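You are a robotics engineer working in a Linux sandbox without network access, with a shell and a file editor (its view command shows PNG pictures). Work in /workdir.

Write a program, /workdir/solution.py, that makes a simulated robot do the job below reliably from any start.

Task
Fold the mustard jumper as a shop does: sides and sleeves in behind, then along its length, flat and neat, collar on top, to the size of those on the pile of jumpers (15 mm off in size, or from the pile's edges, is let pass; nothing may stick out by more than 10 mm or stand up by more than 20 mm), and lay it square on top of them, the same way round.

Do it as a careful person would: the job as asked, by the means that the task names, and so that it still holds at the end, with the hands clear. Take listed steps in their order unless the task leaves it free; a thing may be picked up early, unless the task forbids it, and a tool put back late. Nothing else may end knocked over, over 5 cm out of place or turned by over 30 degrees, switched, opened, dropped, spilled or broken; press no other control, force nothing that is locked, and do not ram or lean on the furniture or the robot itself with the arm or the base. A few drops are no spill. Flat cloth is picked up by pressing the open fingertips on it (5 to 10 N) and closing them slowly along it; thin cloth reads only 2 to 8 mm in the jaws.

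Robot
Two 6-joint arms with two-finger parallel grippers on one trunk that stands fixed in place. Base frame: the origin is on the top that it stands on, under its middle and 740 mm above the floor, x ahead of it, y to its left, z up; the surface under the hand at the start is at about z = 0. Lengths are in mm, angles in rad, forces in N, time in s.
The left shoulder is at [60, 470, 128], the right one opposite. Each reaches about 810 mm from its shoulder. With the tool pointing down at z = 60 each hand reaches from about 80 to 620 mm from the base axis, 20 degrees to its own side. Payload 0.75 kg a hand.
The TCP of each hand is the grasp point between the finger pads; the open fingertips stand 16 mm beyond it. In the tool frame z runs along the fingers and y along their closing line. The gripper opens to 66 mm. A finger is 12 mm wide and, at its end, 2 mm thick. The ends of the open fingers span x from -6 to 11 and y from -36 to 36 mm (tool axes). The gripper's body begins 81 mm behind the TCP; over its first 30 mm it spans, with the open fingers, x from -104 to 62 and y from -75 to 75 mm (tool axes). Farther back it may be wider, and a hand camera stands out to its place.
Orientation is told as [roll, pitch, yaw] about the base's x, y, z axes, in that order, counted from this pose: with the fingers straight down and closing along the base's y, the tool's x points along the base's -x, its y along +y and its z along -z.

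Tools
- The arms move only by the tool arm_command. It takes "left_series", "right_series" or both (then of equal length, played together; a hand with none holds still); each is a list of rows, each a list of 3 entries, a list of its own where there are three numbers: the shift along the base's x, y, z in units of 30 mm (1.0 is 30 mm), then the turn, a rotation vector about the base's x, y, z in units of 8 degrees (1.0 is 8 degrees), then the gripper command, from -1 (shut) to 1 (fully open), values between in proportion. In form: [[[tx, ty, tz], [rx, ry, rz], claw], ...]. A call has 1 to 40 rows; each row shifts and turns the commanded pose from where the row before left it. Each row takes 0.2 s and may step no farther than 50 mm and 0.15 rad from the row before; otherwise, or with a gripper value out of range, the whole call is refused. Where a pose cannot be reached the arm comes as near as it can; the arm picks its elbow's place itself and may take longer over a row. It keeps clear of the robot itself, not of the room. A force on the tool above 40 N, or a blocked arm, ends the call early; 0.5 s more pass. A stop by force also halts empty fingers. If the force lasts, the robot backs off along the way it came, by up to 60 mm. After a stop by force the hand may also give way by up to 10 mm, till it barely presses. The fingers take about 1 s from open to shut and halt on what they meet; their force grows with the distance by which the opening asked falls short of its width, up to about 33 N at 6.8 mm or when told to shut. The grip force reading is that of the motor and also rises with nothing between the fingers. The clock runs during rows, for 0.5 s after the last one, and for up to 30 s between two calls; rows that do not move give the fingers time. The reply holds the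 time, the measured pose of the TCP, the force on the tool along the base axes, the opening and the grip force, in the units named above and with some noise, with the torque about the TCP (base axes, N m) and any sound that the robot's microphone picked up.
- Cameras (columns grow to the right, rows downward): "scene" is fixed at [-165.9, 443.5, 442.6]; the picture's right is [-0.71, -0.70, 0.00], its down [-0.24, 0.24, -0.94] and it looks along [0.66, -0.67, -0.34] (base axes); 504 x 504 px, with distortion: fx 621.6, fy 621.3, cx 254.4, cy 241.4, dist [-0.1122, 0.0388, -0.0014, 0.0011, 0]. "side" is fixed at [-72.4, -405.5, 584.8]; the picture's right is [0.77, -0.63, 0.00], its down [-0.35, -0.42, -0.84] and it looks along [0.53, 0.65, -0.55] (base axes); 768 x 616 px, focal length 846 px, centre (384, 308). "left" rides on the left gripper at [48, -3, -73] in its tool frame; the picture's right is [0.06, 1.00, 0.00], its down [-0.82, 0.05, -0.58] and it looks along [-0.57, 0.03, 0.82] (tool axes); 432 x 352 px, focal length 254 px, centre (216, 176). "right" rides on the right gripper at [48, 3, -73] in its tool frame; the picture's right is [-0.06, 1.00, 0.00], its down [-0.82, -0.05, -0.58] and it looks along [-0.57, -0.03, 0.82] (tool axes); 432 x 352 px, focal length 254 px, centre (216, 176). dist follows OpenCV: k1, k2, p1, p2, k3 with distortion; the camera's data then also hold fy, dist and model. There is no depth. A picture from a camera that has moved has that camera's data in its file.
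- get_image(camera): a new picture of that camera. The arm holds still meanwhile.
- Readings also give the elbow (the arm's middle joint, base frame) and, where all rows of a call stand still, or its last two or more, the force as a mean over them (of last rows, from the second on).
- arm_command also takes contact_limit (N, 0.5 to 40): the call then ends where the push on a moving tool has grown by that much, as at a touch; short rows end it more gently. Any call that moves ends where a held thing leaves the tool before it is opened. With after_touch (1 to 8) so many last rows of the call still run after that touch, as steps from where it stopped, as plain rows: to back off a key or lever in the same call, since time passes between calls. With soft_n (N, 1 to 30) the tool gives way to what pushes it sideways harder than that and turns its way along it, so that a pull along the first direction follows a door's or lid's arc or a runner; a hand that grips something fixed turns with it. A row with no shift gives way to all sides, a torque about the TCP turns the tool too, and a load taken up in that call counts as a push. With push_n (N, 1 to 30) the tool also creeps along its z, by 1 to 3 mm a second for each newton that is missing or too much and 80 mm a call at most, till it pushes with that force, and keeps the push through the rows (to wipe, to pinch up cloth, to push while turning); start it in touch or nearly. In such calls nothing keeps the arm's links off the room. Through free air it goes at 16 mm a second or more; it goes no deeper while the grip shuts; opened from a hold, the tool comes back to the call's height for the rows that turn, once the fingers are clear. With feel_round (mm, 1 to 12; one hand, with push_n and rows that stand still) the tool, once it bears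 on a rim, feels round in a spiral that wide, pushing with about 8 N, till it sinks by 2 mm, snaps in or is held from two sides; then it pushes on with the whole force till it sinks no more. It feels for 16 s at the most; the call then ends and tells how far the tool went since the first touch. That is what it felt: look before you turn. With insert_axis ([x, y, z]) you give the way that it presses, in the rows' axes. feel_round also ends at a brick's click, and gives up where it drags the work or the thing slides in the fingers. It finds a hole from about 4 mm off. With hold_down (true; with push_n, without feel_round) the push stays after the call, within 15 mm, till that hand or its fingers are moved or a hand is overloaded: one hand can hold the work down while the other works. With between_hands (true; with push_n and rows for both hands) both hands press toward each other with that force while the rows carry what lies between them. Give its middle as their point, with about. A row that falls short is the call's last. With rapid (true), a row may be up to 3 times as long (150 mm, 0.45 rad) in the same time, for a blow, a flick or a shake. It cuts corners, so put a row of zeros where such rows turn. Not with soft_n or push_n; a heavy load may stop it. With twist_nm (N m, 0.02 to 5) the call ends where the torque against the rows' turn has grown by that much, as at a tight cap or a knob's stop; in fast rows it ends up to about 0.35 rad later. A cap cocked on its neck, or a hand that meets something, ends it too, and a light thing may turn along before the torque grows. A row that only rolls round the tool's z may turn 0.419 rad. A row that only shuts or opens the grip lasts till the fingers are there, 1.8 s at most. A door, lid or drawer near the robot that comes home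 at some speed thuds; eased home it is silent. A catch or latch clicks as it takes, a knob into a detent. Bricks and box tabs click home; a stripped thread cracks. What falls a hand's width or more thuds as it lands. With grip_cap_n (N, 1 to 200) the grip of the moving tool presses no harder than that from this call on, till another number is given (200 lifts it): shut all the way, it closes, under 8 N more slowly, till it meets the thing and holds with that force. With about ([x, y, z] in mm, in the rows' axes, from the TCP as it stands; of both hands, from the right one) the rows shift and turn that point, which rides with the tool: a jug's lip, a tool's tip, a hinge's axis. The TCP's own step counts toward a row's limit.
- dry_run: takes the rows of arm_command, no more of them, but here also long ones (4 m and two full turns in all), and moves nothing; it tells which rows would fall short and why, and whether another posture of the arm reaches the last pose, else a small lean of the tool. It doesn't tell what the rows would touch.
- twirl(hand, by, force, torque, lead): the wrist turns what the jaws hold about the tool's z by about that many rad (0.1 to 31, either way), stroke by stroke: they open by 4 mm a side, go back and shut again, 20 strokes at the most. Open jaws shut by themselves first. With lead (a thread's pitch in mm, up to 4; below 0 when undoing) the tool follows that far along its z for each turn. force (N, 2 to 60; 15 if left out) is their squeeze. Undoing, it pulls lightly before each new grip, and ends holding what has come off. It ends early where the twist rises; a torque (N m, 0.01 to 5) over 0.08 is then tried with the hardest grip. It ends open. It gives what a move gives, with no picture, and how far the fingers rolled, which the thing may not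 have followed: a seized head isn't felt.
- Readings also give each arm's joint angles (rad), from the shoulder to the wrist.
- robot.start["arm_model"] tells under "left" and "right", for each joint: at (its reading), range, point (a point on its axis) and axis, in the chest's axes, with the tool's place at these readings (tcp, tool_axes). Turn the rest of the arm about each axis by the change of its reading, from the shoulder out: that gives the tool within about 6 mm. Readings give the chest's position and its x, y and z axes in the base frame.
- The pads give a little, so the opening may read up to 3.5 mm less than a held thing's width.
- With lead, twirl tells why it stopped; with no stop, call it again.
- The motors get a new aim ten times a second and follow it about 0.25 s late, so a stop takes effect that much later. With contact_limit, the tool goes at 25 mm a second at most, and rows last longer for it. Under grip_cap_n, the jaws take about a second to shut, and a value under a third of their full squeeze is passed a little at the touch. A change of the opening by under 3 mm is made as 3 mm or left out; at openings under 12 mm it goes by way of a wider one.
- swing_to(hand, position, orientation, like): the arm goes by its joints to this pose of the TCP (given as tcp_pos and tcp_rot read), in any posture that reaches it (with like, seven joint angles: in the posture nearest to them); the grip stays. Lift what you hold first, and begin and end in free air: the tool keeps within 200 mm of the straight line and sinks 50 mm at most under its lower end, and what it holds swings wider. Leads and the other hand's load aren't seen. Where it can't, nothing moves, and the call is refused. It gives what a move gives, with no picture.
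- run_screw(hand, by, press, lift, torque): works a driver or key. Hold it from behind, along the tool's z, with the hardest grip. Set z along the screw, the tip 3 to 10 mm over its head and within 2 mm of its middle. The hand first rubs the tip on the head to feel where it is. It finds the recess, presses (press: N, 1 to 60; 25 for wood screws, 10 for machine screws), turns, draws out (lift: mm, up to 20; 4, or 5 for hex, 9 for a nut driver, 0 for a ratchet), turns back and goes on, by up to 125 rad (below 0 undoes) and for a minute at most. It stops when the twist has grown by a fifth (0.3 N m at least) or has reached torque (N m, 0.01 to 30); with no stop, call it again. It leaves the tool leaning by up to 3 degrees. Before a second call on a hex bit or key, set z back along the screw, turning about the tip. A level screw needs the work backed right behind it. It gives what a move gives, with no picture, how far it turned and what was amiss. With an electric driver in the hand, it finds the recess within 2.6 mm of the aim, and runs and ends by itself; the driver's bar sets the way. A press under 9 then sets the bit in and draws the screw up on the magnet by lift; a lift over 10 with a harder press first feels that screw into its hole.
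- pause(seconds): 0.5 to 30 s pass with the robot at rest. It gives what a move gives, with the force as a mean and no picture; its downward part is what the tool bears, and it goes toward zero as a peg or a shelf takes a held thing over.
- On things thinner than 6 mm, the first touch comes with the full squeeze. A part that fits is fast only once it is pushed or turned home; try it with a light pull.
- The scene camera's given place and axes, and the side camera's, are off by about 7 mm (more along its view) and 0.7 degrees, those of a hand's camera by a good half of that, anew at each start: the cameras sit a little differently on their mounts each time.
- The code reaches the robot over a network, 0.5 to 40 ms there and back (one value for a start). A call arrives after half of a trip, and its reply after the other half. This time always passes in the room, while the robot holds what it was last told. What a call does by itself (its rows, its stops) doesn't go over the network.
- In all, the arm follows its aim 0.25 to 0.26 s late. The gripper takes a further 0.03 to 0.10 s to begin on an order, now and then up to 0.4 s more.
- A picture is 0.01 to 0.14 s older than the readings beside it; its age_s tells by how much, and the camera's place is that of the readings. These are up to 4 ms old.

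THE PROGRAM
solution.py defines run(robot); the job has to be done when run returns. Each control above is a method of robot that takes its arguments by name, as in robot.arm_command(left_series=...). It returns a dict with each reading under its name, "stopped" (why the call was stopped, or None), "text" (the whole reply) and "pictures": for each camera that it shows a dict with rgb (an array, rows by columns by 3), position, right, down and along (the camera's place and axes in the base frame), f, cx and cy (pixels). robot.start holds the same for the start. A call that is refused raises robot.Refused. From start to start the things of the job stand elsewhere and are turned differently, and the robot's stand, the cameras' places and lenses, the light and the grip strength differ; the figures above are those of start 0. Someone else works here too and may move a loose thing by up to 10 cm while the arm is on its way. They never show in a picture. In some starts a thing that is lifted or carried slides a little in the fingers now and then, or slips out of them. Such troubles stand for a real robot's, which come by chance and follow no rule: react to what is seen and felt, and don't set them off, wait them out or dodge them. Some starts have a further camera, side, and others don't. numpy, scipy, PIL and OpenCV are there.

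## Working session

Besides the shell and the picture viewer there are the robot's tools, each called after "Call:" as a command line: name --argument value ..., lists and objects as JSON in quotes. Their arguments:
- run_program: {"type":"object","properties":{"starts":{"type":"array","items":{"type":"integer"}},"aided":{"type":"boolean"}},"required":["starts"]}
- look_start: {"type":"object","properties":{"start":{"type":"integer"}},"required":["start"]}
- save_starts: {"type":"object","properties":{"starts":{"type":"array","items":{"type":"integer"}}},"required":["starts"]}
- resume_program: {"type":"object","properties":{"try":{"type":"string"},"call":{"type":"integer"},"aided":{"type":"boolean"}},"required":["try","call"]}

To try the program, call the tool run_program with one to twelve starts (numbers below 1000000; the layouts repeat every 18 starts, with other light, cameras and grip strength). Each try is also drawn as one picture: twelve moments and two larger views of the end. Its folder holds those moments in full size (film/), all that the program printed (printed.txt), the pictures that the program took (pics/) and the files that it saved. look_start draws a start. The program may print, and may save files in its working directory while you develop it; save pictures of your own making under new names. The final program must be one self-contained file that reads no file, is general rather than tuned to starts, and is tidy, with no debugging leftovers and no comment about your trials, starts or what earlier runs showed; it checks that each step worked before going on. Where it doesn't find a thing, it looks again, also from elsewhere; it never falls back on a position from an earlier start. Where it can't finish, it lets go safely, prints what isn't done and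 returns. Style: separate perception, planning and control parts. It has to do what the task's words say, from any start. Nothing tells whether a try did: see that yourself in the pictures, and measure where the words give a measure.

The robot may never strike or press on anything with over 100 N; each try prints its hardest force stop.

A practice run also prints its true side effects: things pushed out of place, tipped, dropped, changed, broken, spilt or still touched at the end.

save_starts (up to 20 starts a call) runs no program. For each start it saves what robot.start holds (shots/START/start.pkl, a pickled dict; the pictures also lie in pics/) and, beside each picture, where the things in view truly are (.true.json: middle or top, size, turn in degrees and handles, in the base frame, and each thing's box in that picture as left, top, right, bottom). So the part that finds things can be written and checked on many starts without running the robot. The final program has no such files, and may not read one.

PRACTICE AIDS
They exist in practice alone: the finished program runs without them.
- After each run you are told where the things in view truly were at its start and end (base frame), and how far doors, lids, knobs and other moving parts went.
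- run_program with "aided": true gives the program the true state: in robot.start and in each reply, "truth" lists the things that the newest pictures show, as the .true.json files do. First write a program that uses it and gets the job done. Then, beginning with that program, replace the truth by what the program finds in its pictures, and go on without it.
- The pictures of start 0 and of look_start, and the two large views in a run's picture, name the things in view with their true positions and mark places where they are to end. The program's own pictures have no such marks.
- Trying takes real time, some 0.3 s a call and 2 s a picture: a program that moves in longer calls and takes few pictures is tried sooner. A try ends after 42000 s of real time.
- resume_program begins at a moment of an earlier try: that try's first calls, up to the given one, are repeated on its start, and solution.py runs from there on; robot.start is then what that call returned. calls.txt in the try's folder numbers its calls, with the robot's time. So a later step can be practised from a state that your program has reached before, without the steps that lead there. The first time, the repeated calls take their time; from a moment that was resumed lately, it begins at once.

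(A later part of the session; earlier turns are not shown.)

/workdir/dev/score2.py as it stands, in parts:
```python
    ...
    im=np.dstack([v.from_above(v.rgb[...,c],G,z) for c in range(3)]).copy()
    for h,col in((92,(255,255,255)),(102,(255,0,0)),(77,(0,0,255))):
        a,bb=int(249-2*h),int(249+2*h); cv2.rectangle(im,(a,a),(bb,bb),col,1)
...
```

```bash
cd /workdir/dev; cat src/d_control.py
```

```text
# ---------------------------------------------------------------------------------------------
# Control
# ---------------------------------------------------------------------------------------------

ROW_SHIFT, ROW_TURN, ROWS_PER_CALL = 49, 0.147, 40
SHIFT_UNIT, TURN_UNIT = 30, np.radians(8)
OUT_OF_REACH = re.compile(r"(left|right) hand out of reach\D*(\d+)")
SHORTFALLS = 4                  # so many rows out of reach end a move
SAG = 6                         # a hand comes to rest this far below what its motors are told
CLEAR_HEIGHT = 130
HOVER = 75
EMPTY_GAP = 0.9
JOINT_FRICTION = 8              # shows as a force though the hand touches nothing


class Hands:
    """Moves the true fingertips of both arms."""

    def __init__(self, robot):
        self.robot = robot
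        self.arms = {hand: Arm(robot.start, hand) for hand in HANDS}
        self.opening = dict.fromkeys(HANDS, FULL_OPENING)
        self.command = {hand: (arm.read_tcp, arm.read_axes) for hand, arm in self.arms.items()}
        self.aim, self.trim = {}, {}
        for hand in HANDS:
            self.take_stock(hand)

    def take_stock(self, hand):
        """The aim starts afresh from where the hand is."""
        arm = self.arms[hand]
        heading, roll, pitch = Rotation.from_matrix(arm.axes @ FINGERS_DOWN).as_euler("ZXY", True)
        known = self.aim[hand][3] if hand in self.aim else 0
        self.aim[hand] = pose(arm.tips, arm.tips[2], known + wrapped(heading - known), -pitch, roll)
        self.trim[hand] = np.zeros(6)

    def look(self, hand):
        return View(self.robot.get_image(camera=hand)["pictures"][hand], self.arms[hand])

    def move(self, ways, step=45, opening=None, hold=0):
        """The hands pass their waypoints together."""
        ways = {hand: np.vstack([self.aim[hand], way]) for hand, way in ways.items()}
        legs = np.diff(np.array(list(ways.values())), axis=1)
        counts = np.maximum(np.linalg.norm(legs[..., :3], axis=-1) / step,
                            np.linalg.norm(legs[..., 3:], axis=-1) / 8).max(axis=0)
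        counts = np.maximum(np.ceil(counts - 1e-6), 1).astype(int)
        stations = np.concatenate([leg + np.arange(1, n + 1) / n for leg, n in enumerate(counts)])
        stations = np.r_[stations, [stations[-1]] * hold]
        commands = {}
        for hand, way in ways.items():
            wishes = np.array([np.interp(stations, range(len(way)), part) for part in way.T]).T
            commands[hand] = self._commands(hand, wishes)
            self.aim[hand] = way[-1]
            if opening is not None:
                self.opening[hand] = opening
        self._play(commands)

    def _commands(self, hand, wishes):
        arm, trim = self.arms[hand], self.trim[hand]
        joints, commands = arm.joints, []
        for wish in wishes:
            tcp, axes, joints = arm.command_for(wish[:3] + trim[:3],
                                                rotation(trim[3:]) @ arm.leaned(wish), joints)
            commands.append((tcp, axes))
        return commands

    def _play(self, commands):
        """A row that is out of reach ends its call; the next call goes on from there."""
        targets = [dict(zip(commands, target)) for target in zip(*commands.values())]
        shortfalls = 0
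        while targets and shortfalls < SHORTFALLS:
            rows, targets = self._rows(targets)
            short = self._send(rows[:ROWS_PER_CALL])
            played = min(len(rows), ROWS_PER_CALL, *short.values())
            self.command.update(targets[played - 1])
            targets = targets[played:]
            for hand in short:
                self._anchor(hand)
                shortfalls += 1
        lag = max(np.linalg.norm(self.command[h][0] - self.arms[h].read_tcp) for h in commands)
        if targets or lag > 55:
            self._give_up(commands, "a hand fell short of its aim")

    def _rows(self, targets):
        """Rows that lead through the targets, and what is commanded after each of them."""
        rows, stops = [], [self.command]
        for target in targets:
            steps = {hand: (tcp - stops[-1][hand][0], turn_between(stops[-1][hand][1], axes))
                     for hand, (tcp, axes) in target.items()}
            parts = int(max(max(np.linalg.norm(shift) / ROW_SHIFT, np.linalg.norm(turn) / ROW_TURN)
                            for shift, turn in steps.values())) + 1
            for _ in range(parts):
                row, stop = {}, {}
                for hand, (shift, turn) in steps.items():
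                    still = np.linalg.norm(shift) < 0.3 and np.linalg.norm(turn) < 0.002
                    shift, turn = np.zeros((2, 3)) if still else (shift / parts, turn / parts)
                    tcp, axes = stops[-1][hand]
                    stop[hand] = (tcp + shift, rotation(turn) @ axes)
                    row[hand] = [(shift / SHIFT_UNIT).tolist(), (turn / TURN_UNIT).tolist(),
                                 2 * self.opening[hand] / FULL_OPENING - 1]
                rows.append(row)
                stops.append(stop)
        return rows, stops[1:]

    def _send(self, rows):
        """Gives, for each hand that could not reach a row, the number of that row."""
        hands = list(rows[0])
        try:
            reply = self.robot.arm_command(**{hand + "_series": [row[hand] for row in rows]
                                              for hand in hands})
        except self.robot.Refused as refusal:
            self._give_up(hands, f"a move was refused: {refusal}")
        for arm in self.arms.values():
            arm.read(reply)
        if reply["stopped"]:
            self._give_up(hands, f"a move was stopped: {reply['stopped']}")
        return {hand: int(row) for hand, row in OUT_OF_REACH.findall(reply["text"])}

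    def _anchor(self, hand):
        """After a call that ended early, command the very pose that the hand is in."""
        arm = self.arms[hand]
        with suppress(self.robot.Refused):
            arm.read(self.robot.swing_to(hand=hand, **arm.posture))
        self.command[hand] = (arm.read_tcp - [0, 0, SAG], arm.read_axes)

    def _give_up(self, hands, reason):
        for hand in hands:
            self.take_stock(hand)
            self._anchor(hand)
        raise Setback(reason)

    def travel(self, goals, hold=0):
        """Up into free air, clear of each other, and to the goals with open fingers."""
        def free(wishes):
            return {hand: raised(wish, max(wish[2], CLEAR_HEIGHT)) for hand, wish in wishes.items()}

        here = {hand: self.aim[hand] for hand in goals}
        stops = [here]
        for stop in (free(here), uncrossed(free(here)), uncrossed(free(goals)), free(goals), goals):
            if any(np.any(stop[hand] != stops[-1][hand]) for hand in goals):
                stops.append(stop)
        self.move({hand: [stop[hand] for stop in stops[1:] or stops] for hand in goals},
                  opening=FULL_OPENING, hold=hold)

    def grip(self, hands, opening):
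        self.move({hand: self.aim[hand] for hand in hands}, opening=opening)

    def settle(self, hands, tolerance=1.5):
        """Trim away the soft joints' miss over the table."""
        for _ in range(3):
            late = {}
            for hand in hands:
                arm, aim = self.arms[hand], self.aim[hand]
                shift = (aim[:3] - arm.tips) * [1, 1, 0]
                turn = turn_between(arm.axes, arm.leaned(aim))
                if max(np.linalg.norm(shift), 50 * np.linalg.norm(turn)) > tolerance:
                    limit = np.repeat([15, 0.06], 3)
                    self.trim[hand] = np.clip(self.trim[hand] + np.r_[shift, 0.7 * turn],
                                              -limit, limit)
                    late[hand] = aim
            if not late:
                return
            self.move(late)

    def level(self, heights):
        """Bring the fingertips to these heights, whatever the joints give."""
        for _ in range(3):
            misses = {hand: z - self.arms[hand].tips[2] for hand, z in heights.items()}
            late = {hand: raised(self.aim[hand], self.aim[hand][2] + np.clip(miss, -10, 10))
                    for hand, miss in misses.items() if abs(miss) > 2.5}
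            if not late:
                return
            self.move(late)

    def press(self, goals, force, opening):
        """From above the goals, the fingertips come down till they press with this force."""
        self.move({hand: raised(goal, goal[2] + 14) for hand, goal in goals.items()}, step=22,
                  opening=opening)
        self.settle(goals)
        free = {hand: self.arms[hand].support for hand in goals}
        self.move({hand: raised(goal, goal[2] + 1) for hand, goal in goals.items()}, step=7)
        while True:
            lower = {}
            for hand, goal in goals.items():
                arm, aim = self.arms[hand], self.aim[hand]
                push = arm.support - free[hand]
                if arm.tips[2] < goal[2] + 7:
                    push = max(push, arm.tips[2] - aim[2] - 14)
                else:
                    push -= JOINT_FRICTION
                if push < force and aim[2] > goal[2] - 35:
                    step = np.interp(np.linalg.norm(arm.tips - arm.shoulder), [380, 600], [2.5, 6])
                    lower[hand] = raised(aim, aim[2] - step)
            if not lower:
                return
            self.move(lower)

    def holding(self, hands):
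        return all(self.arms[hand].gap > EMPTY_GAP for hand in hands)

    def pinch(self, plan, force):
        """Pinch the cloth at the ways' starts; a hand that misses it tries farther in."""
        empty = plan.ways
        for inward in (0, 6, 12):
            if inward:
                self.let_go(empty, plan.opening)
            self.press({hand: way[0] + np.r_[inward * unit((way[3] - way[0])[:2]), 0, 0, 0, 0]
                        for hand, way in empty.items()}, force, plan.opening)
            self.grip(empty, 0)
            self.grip(empty, 0)
            empty = {hand: way for hand, way in plan.ways.items() if not self.holding([hand])}
            if not empty:
                return
        raise Setback("the fingers missed the cloth")

    def carry(self, plan, force):
        """Pinch the cloth, take it along the ways and let go; after a mishap, put it back."""
        self.pinch(plan, force)
        for hand, way in plan.ways.items():
            self.aim[hand] = way[0]
        try:
            self.move({hand: [*way[1:-1], raised(way[-1], way[-1][2] + 8)]
                       for hand, way in plan.ways.items()}, step=25)
            if not self.holding(plan.ways):
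                raise Setback("the cloth slipped out of the fingers")
        except Setback:
            self._retrace(plan.ways)
            raise
        self.settle(plan.ways, 3)
        self.level({hand: way[-1][2] for hand, way in plan.ways.items()})
        self.let_go(plan.ways, plan.release, plan.withdraw)

    def _retrace(self, ways):
        if any(self.holding([hand]) for hand in ways):
            misses = sum(np.linalg.norm(way[:, :3] - self.arms[hand].tips, axis=1)
                         for hand, way in ways.items())
            self.move({hand: way[misses.argmin()::-1] for hand, way in ways.items()}, step=25)

    def let_go(self, hands, opening=30, withdraw=(0, 0, 18)):
        self.grip(hands, opening)
        away = np.array([[*withdraw, 0, 0, 0], [*withdraw[:2], 65, 0, 0, 0]])
        self.move({hand: self.aim[hand] + away for hand in hands}, step=17)

    def drag(self, ways, force):
        """Press on something with open fingertips and slide it along the ways."""
        self.press({hand: way[0] for hand, way in ways.items()}, force, FULL_OPENING)
        self.move({hand: [raised(wish, self.aim[hand][2]) for wish in way[1:]]
                   for hand, way in ways.items()}, step=18)
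        self.move({hand: raised(way[-1], way[-1][2] + 60) for hand, way in ways.items()}, step=20)

    def pat(self, goals, force):
        """Press straight down and lift again; gives the heights at which the fingers bore."""
        self.press(goals, force, FULL_OPENING)
        heights = {hand: self.arms[hand].tips[2] for hand in goals}
        self.move({hand: raised(goal, goal[2] + HOVER) for hand, goal in goals.items()}, step=20)
        return heights

    def nudge(self, ways):
        """Line up at the ways' second poses, push slowly on to the third and draw back."""
        self.move({hand: way[:2] for hand, way in ways.items()}, step=20)
        self.settle(ways, 3)
        self.level({hand: way[1][2] for hand, way in ways.items()})
        ways = {hand: np.array(way) + self.aim[hand] - way[1] for hand, way in ways.items()}
        self.move({hand: way[2] for hand, way in ways.items()}, step=8)
        self.move({hand: way[3:] for hand, way in ways.items()}, step=16)

    def shove(self, hand, way):
        """Push along the way with the open fingertips just clear of the table."""
        arm = self.arms[hand]
        self.travel({hand: raised(way[0], CLEAR_HEIGHT + 40)})
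        self.press({hand: way[0]}, 4, FULL_OPENING)
        level = z = min(arm.tips[2], way[0][2]) + 2
        for first in range(1, len(way) - 1, 3):
            self.move({hand: [raised(wish, z) for wish in way[first:-1][:3]]}, step=16)
            if arm.tips[2] > level + 10:
                self.move({hand: raised(way[first - 1], arm.tips[2])}, step=16)
                raise Setback("the fingers ride up what they push")
            z -= np.clip(min(0.7 * (arm.tips[2] - level), 0.4 * (6 - arm.support)), -3, 4)
        self.move({hand: [raised(way[-1], z) for z in (level + 10, CLEAR_HEIGHT + 40)]}, step=25)
```

```bash
cd /workdir/dev; cat src/b_perception.py
```

```text
# ---------------------------------------------------------------------------------------------
# Perception
# ---------------------------------------------------------------------------------------------

# The cut of the jumper lying flat: u from the back of the neck to the hem, v to the left.
HALF_CUT = np.array([(1, 0), (-1, 22), (-12, 49), (2, 64), (36, 150), (50, 177), (70, 208),
                     (85, 231), (120, 267), (155, 302), (200, 343), (247, 384), (284, 353),
                     (266, 319), (158, 155), (168, 153), (243, 153), (330, 136), (367, 133)], float)
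CUT = Shape(densified(np.vstack([HALF_CUT, (HALF_CUT * [1, -1])[:0:-1]]), 4))
ARMPIT = np.array([158.0, 157.0])
BODY_LENGTH = 367
FLAT_HEIGHT = 2
TIP_WEIGHT = 10                 # a corner counts as this many points of the outline
TIP_CORNERS = np.array([(7.2, -33.5), (-2.4, -33.5), (7.2, 33.5), (-2.4, 33.5)])    # tool axes


def disc(diameter):
    return cv2.getStructuringElement(cv2.MORPH_ELLIPSE, (diameter, diameter))


class View:
    """A hand camera's picture, sorted by colour, and the place that it was taken from."""
    ZOOM = 2

    def __init__(self, picture, arm):
        self.arm, self.joints = arm, arm.joints
        self.focal = self.ZOOM * np.array([picture["f"], picture.get("fy") or picture["f"]])
        self.centre = self.ZOOM * np.array([picture["cx"], picture["cy"]]) - 0.5
        self.read_position = np.array(picture["position"], float)
        self.read_axes = np.array([picture[key] for key in ("right", "down", "along")]).T
        self.mount, self.tcp = arm.read_axes, arm.read_tcp
        self.correct(arm.errors)
        rgb = cv2.resize(picture["rgb"], None, fx=self.ZOOM, fy=self.ZOOM,
                         interpolation=cv2.INTER_CUBIC)
        if picture.get("dist") is not None:
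            lens = np.vstack([np.c_[np.diag(self.focal), self.centre], [0, 0, 1]])
            rgb = cv2.undistort(rgb, lens, np.array(picture["dist"], float))
        hue, saturation, value = cv2.split(cv2.cvtColor(rgb, cv2.COLOR_RGB2HSV))
        yellowish = (hue > 12) & (hue < 34)
        self.hue, self.value = hue.astype(int), value
        self.mustard = yellowish & (saturation > 120) & (value > 60)
        self.coloured = ~yellowish & (saturation > 100) & (np.ptp(rgb, axis=2) > 25)
        self.table = (saturation < 60) & (value > 100)
        dark = ((value < 80) & ~self.coloured).astype(np.uint8)
        self.hidden = cv2.dilate(cv2.morphologyEx(dark, cv2.MORPH_OPEN, disc(11)), disc(15)) > 0
        self.hidden[:5] = self.hidden[-5:] = self.hidden[:, :5] = self.hidden[:, -5:] = True

    def correct(self, errors):
        position = self.read_position + self.mount @ errors[9:12]
        axes = rotation(self.mount @ errors[12:]) @ self.read_axes
        self.position, self.axes = self.arm.truly(position, axes, self.joints, errors)
        self.in_tool = (position - self.tcp) @ self.mount, self.mount.T @ axes

    def of_hue(self, hue):
        return self.coloured & (np.abs(wrapped(self.hue - hue, 180)) < 14)

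    def rays(self, pixels):
        return np.c_[(pixels - self.centre) / self.focal, np.ones(len(pixels))]

    def cast(self, pixels, z):
        """Where the rays through these pixels come down to this height."""
        rays = self.rays(pixels) @ self.axes.T
        drop = np.maximum(-rays[:, 2:], 0.05)
        return self.position[:2] + rays[:, :2] * (self.position[2] - z) / drop

    def at_fingertips(self, pixels):
        """Where the rays through these pixels pass the fingertips, in tool axes."""
        position, axes = self.in_tool
        rays = self.rays(pixels) @ axes.T
        return position[:2] + rays[:, :2] * (FINGERTIPS[2] - position[2]) / rays[:, 2:]

    def from_above(self, layer, grid, z):
        """A layer of the picture at the grid's places; zero where it is not in view."""
        ahead = (np.dstack([grid, np.full(grid.shape[:2], z)]) - self.position) @ self.axes
        pixels = self.centre + self.focal * ahead[..., :2] / np.maximum(ahead[..., 2:], 1e-3)
        pixels = np.clip(pixels, -10, 1e4).astype(np.float32)
        return cv2.remap(layer.astype(np.uint8), pixels[..., 0], pixels[..., 1], cv2.INTER_NEAREST)

    def edge(self, mask):
        """The pixels at which the mask's large patches are seen to end."""
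        contours = cv2.findContours(mask.astype(np.uint8), cv2.RETR_EXTERNAL,
                                    cv2.CHAIN_APPROX_NONE)[0]
        pixels = np.vstack([c[:, 0] for c in contours if cv2.contourArea(c) > 3000]
                           + [np.zeros((0, 2), int)])
        return pixels[~self.hidden[pixels[:, 1], pixels[:, 0]]][::5].astype(float)


def table_grid(centre, reach, step=1.0):
    steps = np.arange(-reach, reach, step)
    return centre + np.stack(np.meshgrid(steps, steps, indexing="ij"), -1)


def outline(mask):
    """The rows and columns round the mask's largest patch, unless that is small."""
    mask = cv2.morphologyEx(mask.astype(np.uint8), cv2.MORPH_CLOSE, disc(7))
    contours = cv2.findContours(cv2.morphologyEx(mask, cv2.MORPH_OPEN, disc(5)),
                                cv2.RETR_EXTERNAL, cv2.CHAIN_APPROX_NONE)[0]
    largest = max(contours, key=cv2.contourArea, default=None)
    if largest is None or cv2.contourArea(largest) < 8000:
        return None
    return tuple(largest[:, 0, ::-1].T)


def mustard_shape(views, centre, z, carve=True):
    """The jumper's outline from above, and the share of it that is seen to end there."""
    grid = table_grid(centre, 520)
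    cloth = np.any([v.from_above(v.mustard & ~v.hidden, grid, z) for v in views], axis=0)
    clear = np.any([v.from_above(~v.mustard & ~v.hidden, grid, z) for v in views], axis=0)
    cells = outline(cloth & ~clear if carve else cloth)
    if cells is None:
        return None, 0.0
    return Shape(grid[cells]), cv2.dilate(clear.astype(np.uint8), disc(7))[cells].mean()


def refined(shape, views, z):
    """The outline, redrawn where these close views look right down on it."""
    grid = table_grid(shape.centroid, np.abs(shape.points - shape.centroid).max() + 30)
    cloth = shape.distance(grid) < 0
    for view in views:
        steep = np.linalg.norm(grid - view.position[:2], axis=-1) < 0.6 * view.position[2]
        seen = steep & (view.from_above(~view.hidden, grid, z) > 0)
        cloth[seen] = view.from_above(view.mustard, grid, z)[seen]
    cells = outline(cloth)
    return Shape(grid[cells]) if cells else shape


def landmarks(open_sides):
    """The points of the cut that stay on the outline while these sides are not folded."""
    u, v = CUT.points.T
    ends = (u < 20) | (u > 360)
    body = ends | ((u > 250) & (np.abs(v) < 160))
    return CUT.points[(np.isin(np.sign(v), open_sides) & body) | (ends & (np.abs(v) < 62))]


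def overhang(shape, frame, side):
    """How far the outline reaches out from the centre line."""
    return (side * frame.local(shape.points)[:, 1]).max()


def align(shape, marks, guess):
    """The frame near the guess that puts the marks on the outline, and their usual miss."""
    shifts = table_grid(np.zeros(2), 128, 8).reshape(-1, 1, 2)
    choices = []
    for turn in range(-30, 31, 5):
        frame = guess.moved(turn=turn)
        frame = Frame(*(frame.origin + guess.world(marks.mean(0)) - frame.world(marks.mean(0))),
                      frame.heading)
        misses = np.abs(shape.distance(frame.world(marks[::2]) + shifts))
        cost = np.minimum(misses, 25).mean(axis=1)
        choices.append((cost.min(), *(frame.origin + shifts[cost.argmin(), 0]), frame.heading))
    fit = least_squares(lambda x: shape.distance(Frame(*x).world(marks)), min(choices)[1:],
                        loss="cauchy", f_scale=3, x_scale=[1, 1, 0.3])
    return Frame(*fit.x), np.median(np.abs(fit.fun))


def tip_corners(views):
    """The pixels of the open fingertips' corners: all that stays dark in one camera's views."""
    value = np.max([view.value for view in views], axis=0)
    pixels = np.argwhere(cv2.morphologyEx(np.uint8(value < 115), cv2.MORPH_OPEN, disc(3)))[:, ::-1]
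    places = views[0].at_fingertips(pixels)
    corners = []
    for corner, upward in zip(TIP_CORNERS, (1.3, -0.12, 1.3, -0.12)):
        near = np.abs(places - corner).max(axis=1) < 16
        if not near.any():
            raise Setback("a fingertip is not in its camera's view")
        reach = pixels[near] @ unit([-np.sign(corner[1]), -upward])
        corners.append(pixels[near][reach > reach.max() - 0.7].mean(axis=0))
    return np.array(corners)


def calibrate(arms, views, frame):
    """Both arms' errors and the flat jumper's frame, from its outline and the fingertips."""
    edges = [(view, view.edge(view.mustard)) for view in views]
    edges = [(view, pixels[np.abs(CUT.distance(frame.local(view.cast(pixels, FLAT_HEIGHT)))) < 90])
             for view, pixels in edges]
    edges = [(view, pixels) for view, pixels in edges if len(pixels) > 30]

    def errors_in(x):
        return dict(zip(HANDS, x[3:].reshape(2, -1) * ERROR_SIZES))

    def misses(x):
        errors, place, result = errors_in(x), Frame(*x[:3]), []
        for view, pixels in edges:
            view.correct(errors[view.arm.hand])
            points = view.cast(pixels, FLAT_HEIGHT)
            ranges = np.hypot(np.linalg.norm(points - view.position[:2], axis=1), view.position[2])
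            result.append(CUT.distance(place.local(points)) * 250 / ranges)
        return result

    def all_misses(x):
        cloth = misses(x)
        tips = [2 * (view.at_fingertips(pixels) - TIP_CORNERS).ravel() for view, pixels in fingers]
        return np.concatenate(cloth + tips * TIP_WEIGHT + [x[3:]])

    own = [[view for view, _ in edges if view.arm is arm] for arm in arms.values()]
    if min(map(len, own)) < 4:
        raise Setback("the jumper is in too few pictures")
    fingers = [(of_hand[0], tip_corners(of_hand)) for of_hand in own]
    x = np.r_[frame.x, frame.y, frame.heading, np.zeros(2 * len(ERROR_SIZES))]
    for loss, scale in (("soft_l1", 8), ("soft_l1", 1.5), ("cauchy", 1.5)):
        x = least_squares(all_misses, x, loss=loss, f_scale=scale, max_nfev=12).x
    if max(np.median(np.abs(miss)) for miss in misses(x)) > 3:
        raise Setback("the pictures of the jumper do not agree")
    return errors_in(x), Frame(*x[:3])


def fit_box(points_at, guess, free_height=False):
    """The rectangle through an outline; points_at gives the outline for a supposed height."""
    def box_of(x):
        return Box(Frame(*x[:3]), x[3], x[4], x[5] if free_height else guess.height)

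    points = points_at(guess.height)
    if len(points) < 60:
        return None
    centre, _, angle = cv2.minAreaRect(points.astype(np.float32))
    frame = Frame(*centre, guess.frame.heading + wrapped(angle - guess.frame.heading, 90))
    x = start = np.r_[frame.x, frame.y, frame.heading, np.ptp(frame.local(points), axis=0) - 10,
                      [guess.height] * free_height]

    def misses(x):
        box = box_of(x)
        return np.r_[box.distance(points_at(box.height)), 0.2 * (x - start)]

    for scale in (6, 2):
        x = least_squares(misses, x, loss="soft_l1", f_scale=scale).x
    return box_of(x)


def pile_patch(view, mask, z):
    """The middle and the hue of the mask's patch of a pile's size that lies on the table."""
    step = 2.0
    grid = table_grid(view.position[:2], 450, step)
    mask = cv2.morphologyEx(view.from_above(mask & ~view.hidden, grid, z), cv2.MORPH_OPEN, disc(7))
    table = view.from_above(view.table & ~view.hidden, grid, z) > 0
    count, labels = cv2.connectedComponents(mask)
    choices = []
    for label in range(1, count):
        patch = (labels == label).astype(np.uint8)
        ring = cv2.dilate(patch, disc(21)) > cv2.dilate(patch, disc(9))
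        if 110 ** 2 < patch.sum() * step ** 2 < 290 ** 2 and table[ring].mean() > 0.55:
            hue = np.bincount(view.from_above(view.hue, grid, z)[patch > 0]).argmax()
            choices.append((table[ring].mean(), *grid[patch > 0].mean(axis=0), hue))
    if not choices:
        return None, None
    _, x, y, hue = max(choices)
    return np.array([x, y]), hue


def top_box(views, mask_of, guess):
    """The rectangle of the masked top of the pile; several views also give its height."""
    edges = []
    for view in views:
        mask = cv2.morphologyEx(mask_of(view).astype(np.uint8), cv2.MORPH_OPEN, disc(5))
        pixels = view.edge(mask)
        near = np.linalg.norm(view.cast(pixels, guess.height) - guess.frame.origin, axis=1) < 170
        edges.append((view, pixels[near]))
    return fit_box(lambda z: np.vstack([view.cast(pixels, z) for view, pixels in edges]), guess,
                   free_height=len(views) > 1)


def far_end(view, mask, box):
    """The u at which a camera that hovers over the box's far edge sees that edge."""
    u, v = box.frame.local(view.cast(view.edge(mask), box.height)).T
    near = (np.abs(u - box.length / 2) < 25) & (np.abs(v) < box.width / 2 - 25)
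    if near.sum() < 10:
        raise Setback("the pile's far edge is not where it was seen")
    return np.median(u[near])


def bulges(view, box, half_width):
    """The (u, v) of the jumper's outline where it stands out beyond this half width."""
    points = box.frame.local(view.cast(view.edge(view.mustard), box.height))
    return points[(np.abs(points[:, 1]) > half_width) & (np.abs(points).max(axis=1) < 140)]


def collar_turn(view, box):
    """The turn that puts the collar at the near end of the box, found by its ribs and seams."""
    detail = cv2.absdiff(cv2.GaussianBlur(view.value, (0, 0), 2),
                         cv2.GaussianBlur(view.value, (0, 0), 6))
    detail[cv2.dilate(view.hidden.astype(np.uint8), disc(25)) > 0] = 0
    patch = table_grid(np.array([-box.length / 2 + 45, 0]), 28)
    marks = {turn: view.from_above(detail, box.frame.moved(turn=turn).world(patch),
                                   box.height + 10).mean() for turn in (0, 90, 180, -90)}
    return max(marks, key=lambda turn: marks[turn] * (1.5 if turn == 0 else 1))


def mismatch(view, mask, shape, z, around):
    """The share of the mask near this place that clearly contradicts the shape."""
    grid = table_grid(around, 110, 2)
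    steep = np.linalg.norm(grid - view.position[:2], axis=-1) < 1.3 * view.position[2]
    distance = shape.distance(grid)
    telling = steep & (np.abs(distance) > 14) & (view.from_above(~view.hidden, grid, z) > 0)
    wrong = (view.from_above(mask, grid, z) > 0) != (distance < 0)
    return wrong[telling].mean() if telling.any() else 0.0
```

Call:
run_program --starts '[162,163,164,165,166,167,168,169,170,171,172,173]'

```text
start 162: the program ran to its end; ended at 438 s after 351 calls; force stops 0; side effects: none; picture: runs/047_start162/film.png
truly, at the start (base frame, mm): mustard jumper middle [367.0, 0.0, 2.0], its own corners (two of the hem, then the upper outer ends) [[468.0, 353.0, 6.0], [468.0, -353.0, 6.0], [225.0, -164.0, 1.0], [225.0, 164.0, 1.0]], the middle of its top edge [184.0, 0.0, 2.0], 100% lying open
truly, at the end (base frame, mm): mustard jumper middle [424.0, 566.0, 92.0], its own corners (two of the hem, then the upper outer ends) [[458.0, 612.0, 83.0], [459.0, 550.0, 95.0], [355.0, 590.0, 89.0], [376.0, 528.0, 88.0]], the middle of its top edge [327.0, 558.0, 84.0], 22% lying open; folded blue jumper middle [397.0, 562.0, 64.0], turned 89.0 degrees; folded red jumper middle [392.0, 562.0, 38.0], turned 89.0 degrees; folded green jumper middle [396.0, 559.0, 13.0], turned 87.0 degrees
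The jumper lies folded on the pile.

start 163: the program ran to its end; ended at 417 s after 339 calls; force stops 0; side effects: none; picture: runs/047_start163/film.png
truly, at the start (base frame, mm): mustard jumper middle [367.0, 0.0, 2.0], its own corners (two of the hem, then the upper outer ends) [[468.0, 353.0, 6.0], [468.0, -353.0, 6.0], [225.0, -164.0, 1.0], [225.0, 164.0, 1.0]], the middle of its top edge [184.0, 0.0, 2.0], 100% lying open
truly, at the end (base frame, mm): mustard jumper middle [418.0, 550.0, 93.0], its own corners (two of the hem, then the upper outer ends) [[462.0, 608.0, 97.0], [469.0, 542.0, 90.0], [348.0, 539.0, 90.0], [359.0, 498.0, 91.0]], the middle of its top edge [317.0, 511.0, 80.0], 21% lying open; folded blue jumper middle [397.0, 543.0, 64.0], turned 108.0 degrees; folded red jumper middle [395.0, 531.0, 38.0], turned 108.0 degrees; folded green jumper middle [400.0, 530.0, 13.0], turned 104.0 degrees
The jumper lies folded on the pile.

start 164: the program ran to its end; ended at 408 s after 326 calls; force stops 0; side effects: none; picture: runs/047_start164/film.png
truly, at the start (base frame, mm): mustard jumper middle [277.0, -64.0, 2.0], its own corners (two of the hem, then the upper outer ends) [[372.0, 291.0, 6.0], [384.0, -415.0, 6.0], [138.0, -231.0, 1.0], [133.0, 98.0, 1.0]], the middle of its top edge [94.0, -67.0, 2.0], 100% lying open
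truly, at the end (base frame, mm): mustard jumper middle [298.0, 583.0, 93.0], its own corners (two of the hem, then the upper outer ends) [[328.0, 644.0, 94.0], [357.0, 574.0, 84.0], [230.0, 575.0, 90.0], [259.0, 522.0, 83.0]], the middle of its top edge [208.0, 534.0, 90.0], 22% lying open; folded blue jumper middle [287.0, 572.0, 64.0], turned 123.0 degrees; folded red jumper middle [280.0, 563.0, 38.0], turned 124.0 degrees; folded green jumper middle [289.0, 563.0, 13.0], turned 121.0 degrees
The jumper lies folded on the pile.

start 165: the program ran to its end; ended at 503 s after 406 calls; force stops 0; side effects: none; picture: runs/047_start165/film.png
truly, at the start (base frame, mm): mustard jumper middle [367.0, 0.0, 2.0], its own corners (two of the hem, then the upper outer ends) [[468.0, 353.0, 6.0], [468.0, -353.0, 6.0], [225.0, -164.0, 1.0], [225.0, 164.0, 1.0]], the middle of its top edge [184.0, 0.0, 2.0], 100% lying open; folded blue jumper middle [468.0, 532.0, 64.0], turned 91.0 degrees
truly, at the end (base frame, mm): mustard jumper middle [492.0, 527.0, 91.0], its own corners (two of the hem, then the upper outer ends) [[532.0, 552.0, 86.0], [528.0, 499.0, 82.0], [429.0, 571.0, 83.0], [439.0, 509.0, 82.0]], the middle of its top edge [389.0, 516.0, 84.0], 23% lying open; folded blue jumper middle [469.0, 528.0, 64.0], turned 91.0 degrees; folded red jumper middle [465.0, 527.0, 38.0], turned 92.0 degrees; folded green jumper middle [467.0, 527.0, 13.0], turned 88.0 degrees
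the jumper does not lie square on the pile

start 166: the program ran to its end; ended at 479 s after 390 calls; force stops 0; side effects: none; picture: runs/047_start166/film.png
truly, at the start (base frame, mm): mustard jumper middle [383.0, -10.0, 2.0], its own corners (two of the hem, then the upper outer ends) [[527.0, 328.0, 6.0], [439.0, -373.0, 6.0], [222.0, -155.0, 1.0], [263.0, 171.0, 1.0]], the middle of its top edge [201.0, 13.0, 2.0], 100% lying open; folded blue jumper middle [428.0, 580.0, 64.0], turned 63.0 degrees; folded red jumper middle [427.0, 583.0, 38.0], turned 64.0 degrees; folded green jumper middle [429.0, 575.0, 13.0], turned 61.0 degrees
truly, at the end (base frame, mm): mustard jumper middle [447.0, 570.0, 93.0], its own corners (two of the hem, then the upper outer ends) [[513.0, 577.0, 95.0], [450.0, 526.0, 81.0], [416.0, 607.0, 83.0], [385.0, 563.0, 82.0]], the middle of its top edge [365.0, 629.0, 84.0], 22% lying open; folded blue jumper middle [419.0, 583.0, 64.0], turned 67.0 degrees; folded red jumper middle [418.0, 586.0, 38.0], turned 67.0 degrees; folded green jumper middle [423.0, 581.0, 13.0], turned 64.0 degrees
the jumper does not lie square on the pile

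start 167: the program ran to its end; ended at 418 s after 340 calls; force stops 0; side effects: none; picture: runs/047_start167/film.png
truly, at the start (base frame, mm): mustard jumper middle [417.0, -144.0, 2.0], its own corners (two of the hem, then the upper outer ends) [[506.0, 213.0, 6.0], [530.0, -493.0, 6.0], [281.0, -313.0, 1.0], [270.0, 15.0, 1.0]], the middle of its top edge [234.0, -150.0, 2.0], 100% lying open; folded blue jumper middle [425.0, 427.0, 64.0], turned 100.0 degrees; folded red jumper middle [422.0, 413.0, 38.0], turned 101.0 degrees; folded green jumper middle [429.0, 411.0, 13.0], turned 98.0 degrees
truly, at the end (base frame, mm): mustard jumper middle [448.0, 433.0, 93.0], its own corners (two of the hem, then the upper outer ends) [[492.0, 486.0, 86.0], [478.0, 400.0, 83.0], [383.0, 462.0, 96.0], [399.0, 420.0, 81.0]], the middle of its top edge [350.0, 417.0, 83.0], 21% lying open; folded blue jumper middle [431.0, 433.0, 64.0], turned 95.0 degrees; folded red jumper middle [428.0, 425.0, 38.0], turned 96.0 degrees; folded green jumper middle [434.0, 427.0, 13.0], turned 92.0 degrees
The jumper lies folded on the pile.

start 168: the program ran to its end; ended at 396 s after 330 calls; force stops 0; side effects: none; picture: runs/047_start168/film.png
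truly, at the start (base frame, mm): mustard jumper middle [367.0, -50.0, 2.0], its own corners (two of the hem, then the upper outer ends) [[468.0, 303.0, 6.0], [468.0, -403.0, 6.0], [225.0, -214.0, 1.0], [225.0, 114.0, 1.0]], the middle of its top edge [184.0, -50.0, 2.0], 100% lying open; folded blue jumper middle [336.0, 478.0, 64.0], turned 111.0 degrees; folded red jumper middle [333.0, 465.0, 38.0], turned 112.0 degrees; folded green jumper middle [340.0, 462.0, 13.0], turned 110.0 degrees
truly, at the end (base frame, mm): mustard jumper middle [371.0, 494.0, 93.0], its own corners (two of the hem, then the upper outer ends) [[396.0, 531.0, 87.0], [401.0, 458.0, 83.0], [325.0, 495.0, 96.0], [343.0, 459.0, 82.0]], the middle of its top edge [295.0, 459.0, 88.0], 22% lying open; folded blue jumper middle [350.0, 485.0, 64.0], turned 112.0 degrees; folded red jumper middle [348.0, 474.0, 38.0], turned 113.0 degrees; folded green jumper middle [354.0, 472.0, 13.0], turned 109.0 degrees
The jumper lies folded on the pile.

start 169: the program ran to its end; ended at 450 s after 362 calls; force stops 0; side effects: none; picture: runs/047_start169/film.png
truly, at the start (base frame, mm): mustard jumper middle [406.0, -65.0, 2.0], its own corners (two of the hem, then the upper outer ends) [[511.0, 287.0, 6.0], [503.0, -419.0, 6.0], [263.0, -228.0, 1.0], [266.0, 101.0, 1.0]], the middle of its top edge [223.0, -63.0, 2.0], 100% lying open
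truly, at the end (base frame, mm): mustard jumper middle [467.0, 563.0, 92.0], its own corners (two of the hem, then the upper outer ends) [[500.0, 613.0, 84.0], [487.0, 519.0, 85.0], [407.0, 592.0, 90.0], [407.0, 535.0, 82.0]], the middle of its top edge [368.0, 546.0, 92.0], 22% lying open; folded blue jumper middle [442.0, 561.0, 64.0], turned 101.0 degrees; folded green jumper middle [445.0, 549.0, 13.0], turned 98.0 degrees
The jumper lies folded on the pile.

start 170: the program ran to its end; ended at 411 s after 320 calls; force stops 0; side effects: none; picture: runs/047_start170/film.png
truly, at the start (base frame, mm): mustard jumper middle [305.0, -62.0, 2.0], its own corners (two of the hem, then the upper outer ends) [[368.0, 300.0, 6.0], [443.0, -403.0, 6.0], [182.0, -241.0, 1.0], [147.0, 86.0, 1.0]], the middle of its top edge [123.0, -82.0, 2.0], 100% lying open; folded blue jumper middle [333.0, 529.0, 64.0], turned 81.0 degrees; folded red jumper middle [325.0, 530.0, 38.0], turned 82.0 degrees; folded green jumper middle [331.0, 524.0, 13.0], turned 79.0 degrees
truly, at the end (base frame, mm): mustard jumper middle [365.0, 524.0, 93.0], its own corners (two of the hem, then the upper outer ends) [[433.0, 561.0, 92.0], [409.0, 470.0, 84.0], [319.0, 541.0, 78.0], [290.0, 526.0, 78.0]], the middle of its top edge [244.0, 549.0, 78.0], 22% lying open; folded blue jumper middle [334.0, 528.0, 64.0], turned 85.0 degrees; folded red jumper middle [326.0, 528.0, 38.0], turned 86.0 degrees; folded green jumper middle [332.0, 526.0, 13.0], turned 83.0 degrees
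The jumper lies folded on the pile.

start 171: the program ran to its end; ended at 411 s after 351 calls; force stops 0; side effects: none; picture: runs/047_start171/film.png
truly, at the start (base frame, mm): mustard jumper middle [317.0, 0.0, 2.0], its own corners (two of the hem, then the upper outer ends) [[418.0, 353.0, 6.0], [418.0, -353.0, 6.0], [175.0, -164.0, 1.0], [175.0, 164.0, 1.0]], the middle of its top edge [134.0, 0.0, 2.0], 100% lying open
truly, at the end (base frame, mm): mustard jumper middle [323.0, 558.0, 93.0], its own corners (two of the hem, then the upper outer ends) [[358.0, 610.0, 85.0], [368.0, 526.0, 89.0], [250.0, 561.0, 86.0], [269.0, 523.0, 86.0]], the middle of its top edge [224.0, 546.0, 85.0], 21% lying open; folded blue jumper middle [302.0, 558.0, 64.0], turned 99.0 degrees; folded red jumper middle [299.0, 544.0, 38.0], turned 100.0 degrees; folded green jumper middle [305.0, 546.0, 13.0], turned 97.0 degrees
The jumper lies folded on the pile.

start 172: the program ran to its end; ended at 422 s after 335 calls; force stops 0; side effects: none; picture: runs/047_start172/film.png
truly, at the start (base frame, mm): mustard jumper middle [377.0, -44.0, 2.0], its own corners (two of the hem, then the upper outer ends) [[494.0, 304.0, 6.0], [462.0, -402.0, 6.0], [228.0, -202.0, 1.0], [243.0, 126.0, 1.0]], the middle of its top edge [194.0, -36.0, 2.0], 100% lying open
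truly, at the end (base frame, mm): mustard jumper middle [354.0, 519.0, 94.0], its own corners (two of the hem, then the upper outer ends) [[410.0, 531.0, 90.0], [374.0, 497.0, 85.0], [303.0, 537.0, 95.0], [279.0, 505.0, 83.0]], the middle of its top edge [254.0, 558.0, 89.0], 21% lying open; folded blue jumper middle [331.0, 527.0, 64.0], turned 77.0 degrees; folded red jumper middle [326.0, 529.0, 38.0], turned 78.0 degrees; folded green jumper middle [332.0, 526.0, 13.0], turned 74.0 degrees
The jumper lies folded on the pile.

start 173: the program ran to its end; ended at 482 s after 390 calls; force stops 0; side effects: none; picture: runs/047_start173/film.png
truly, at the start (base frame, mm): mustard jumper middle [402.0, -8.0, 2.0], its own corners (two of the hem, then the upper outer ends) [[506.0, 344.0, 6.0], [500.0, -362.0, 6.0], [259.0, -171.0, 1.0], [262.0, 157.0, 1.0]], the middle of its top edge [219.0, -6.0, 2.0], 100% lying open
truly, at the end (base frame, mm): mustard jumper middle [448.0, 591.0, 92.0], its own corners (two of the hem, then the upper outer ends) [[489.0, 632.0, 92.0], [479.0, 584.0, 83.0], [378.0, 597.0, 84.0], [421.0, 546.0, 89.0]], the middle of its top edge [354.0, 552.0, 84.0], 23% lying open; folded blue jumper middle [427.0, 586.0, 64.0], turned 107.0 degrees; folded red jumper middle [424.0, 574.0, 38.0], turned 109.0 degrees; folded green jumper middle [429.0, 573.0, 13.0], turned 105.0 degrees
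the jumper does not lie square on the pile
```

```bash
cd /workdir/dev; cp fold.py fold_047.txt; sed -i 's/for h,col in((92,(255,255,255)),(102,(255,0,0)),(77,(0,0,255)))/for h,col in((86,(255,255,255)),(100,(255,0,0)),(71,(0,0,255)))/' score2.py; python score2.py 047
```

```text
162 near/far/right/left median [85, 91, 85, 87] max [92, 92, 86, 90] size 176x172 (184x176) turn 0.0 slab 167x162 W [159, 173, 174, 171, 172]
163 near/far/right/left median [86, 87, 87, 81] max [94, 90, 92, 82] size 173x168 (184x174) turn 2.4 slab 175x170 W [170, 171, 167, 164, 160]
164 near/far/right/left median [91, 84, 84, 93] max [102, 86, 86, 95] size 175x177 (188x181) turn -2.5 slab 169x164 W [179, 181, 178, 171, 169]
165 near/far/right/left median [81, 86, 93, 93] max [93, 86, 105, 95] size 167x187 (179x200) turn 1.7 slab 170x166 W [196, 193, 187, 177, 183]
166 near/far/right/left median [75, 94, 92, 89] max [83, 98, 101, 93] size 168x181 (181x194) turn 0.4 slab 176x171 W [181, 187, 188, 173, 172]
167 near/far/right/left median [91, 83, 87, 84] max [103, 84, 89, 88] size 174x172 (187x177) turn -1.9 slab 164x161 W [175, 173, 173, 169, 169]
168 near/far/right/left median [93, 84, 86, 83] max [107, 86, 87, 93] size 176x169 (193x181) turn -1.9 slab 167x163 W [154, 168, 171, 169, 178]
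169 near/far/right/left median [84, 88, 82, 88] max [98, 94, 94, 89] size 172x170 (192x183) turn -0.9 slab 173x168 W [164, 172, 171, 169, 170]
170 near/far/right/left median [90, 100, 78, 77] max [98, 108, 84, 82] size 190x156 (206x166) turn -1.0 slab 172x168 W [150, 155, 155, 160, 165]
171 near/far/right/left median [85, 85, 85, 80] max [94, 86, 94, 87] size 169x165 (180x181) turn -0.1 slab 170x166 W [172, 177, 166, 163, 163]
172 near/far/right/left median [82, 86, 84, 83] max [91, 88, 89, 84] size 168x166 (179x173) turn 1.8 slab 170x164 W [171, 168, 166, 163, 162]
173 near/far/right/left median [80, 86, 94, 83] max [88, 88, 104, 96] size 166x177 (176x200) turn -3.1 slab 170x165 W [196, 196, 179, 171, 164]
mean [ 85.2  87.8  86.6  85.1  95.2  90.6  92.6  89.5 172.7 176.6 173.4 168.9
 169.4] sd [ 5.1  4.8  4.5  4.8  6.4  6.3  7.   4.7 13.8 11.1  8.9  4.8  6.6]
```

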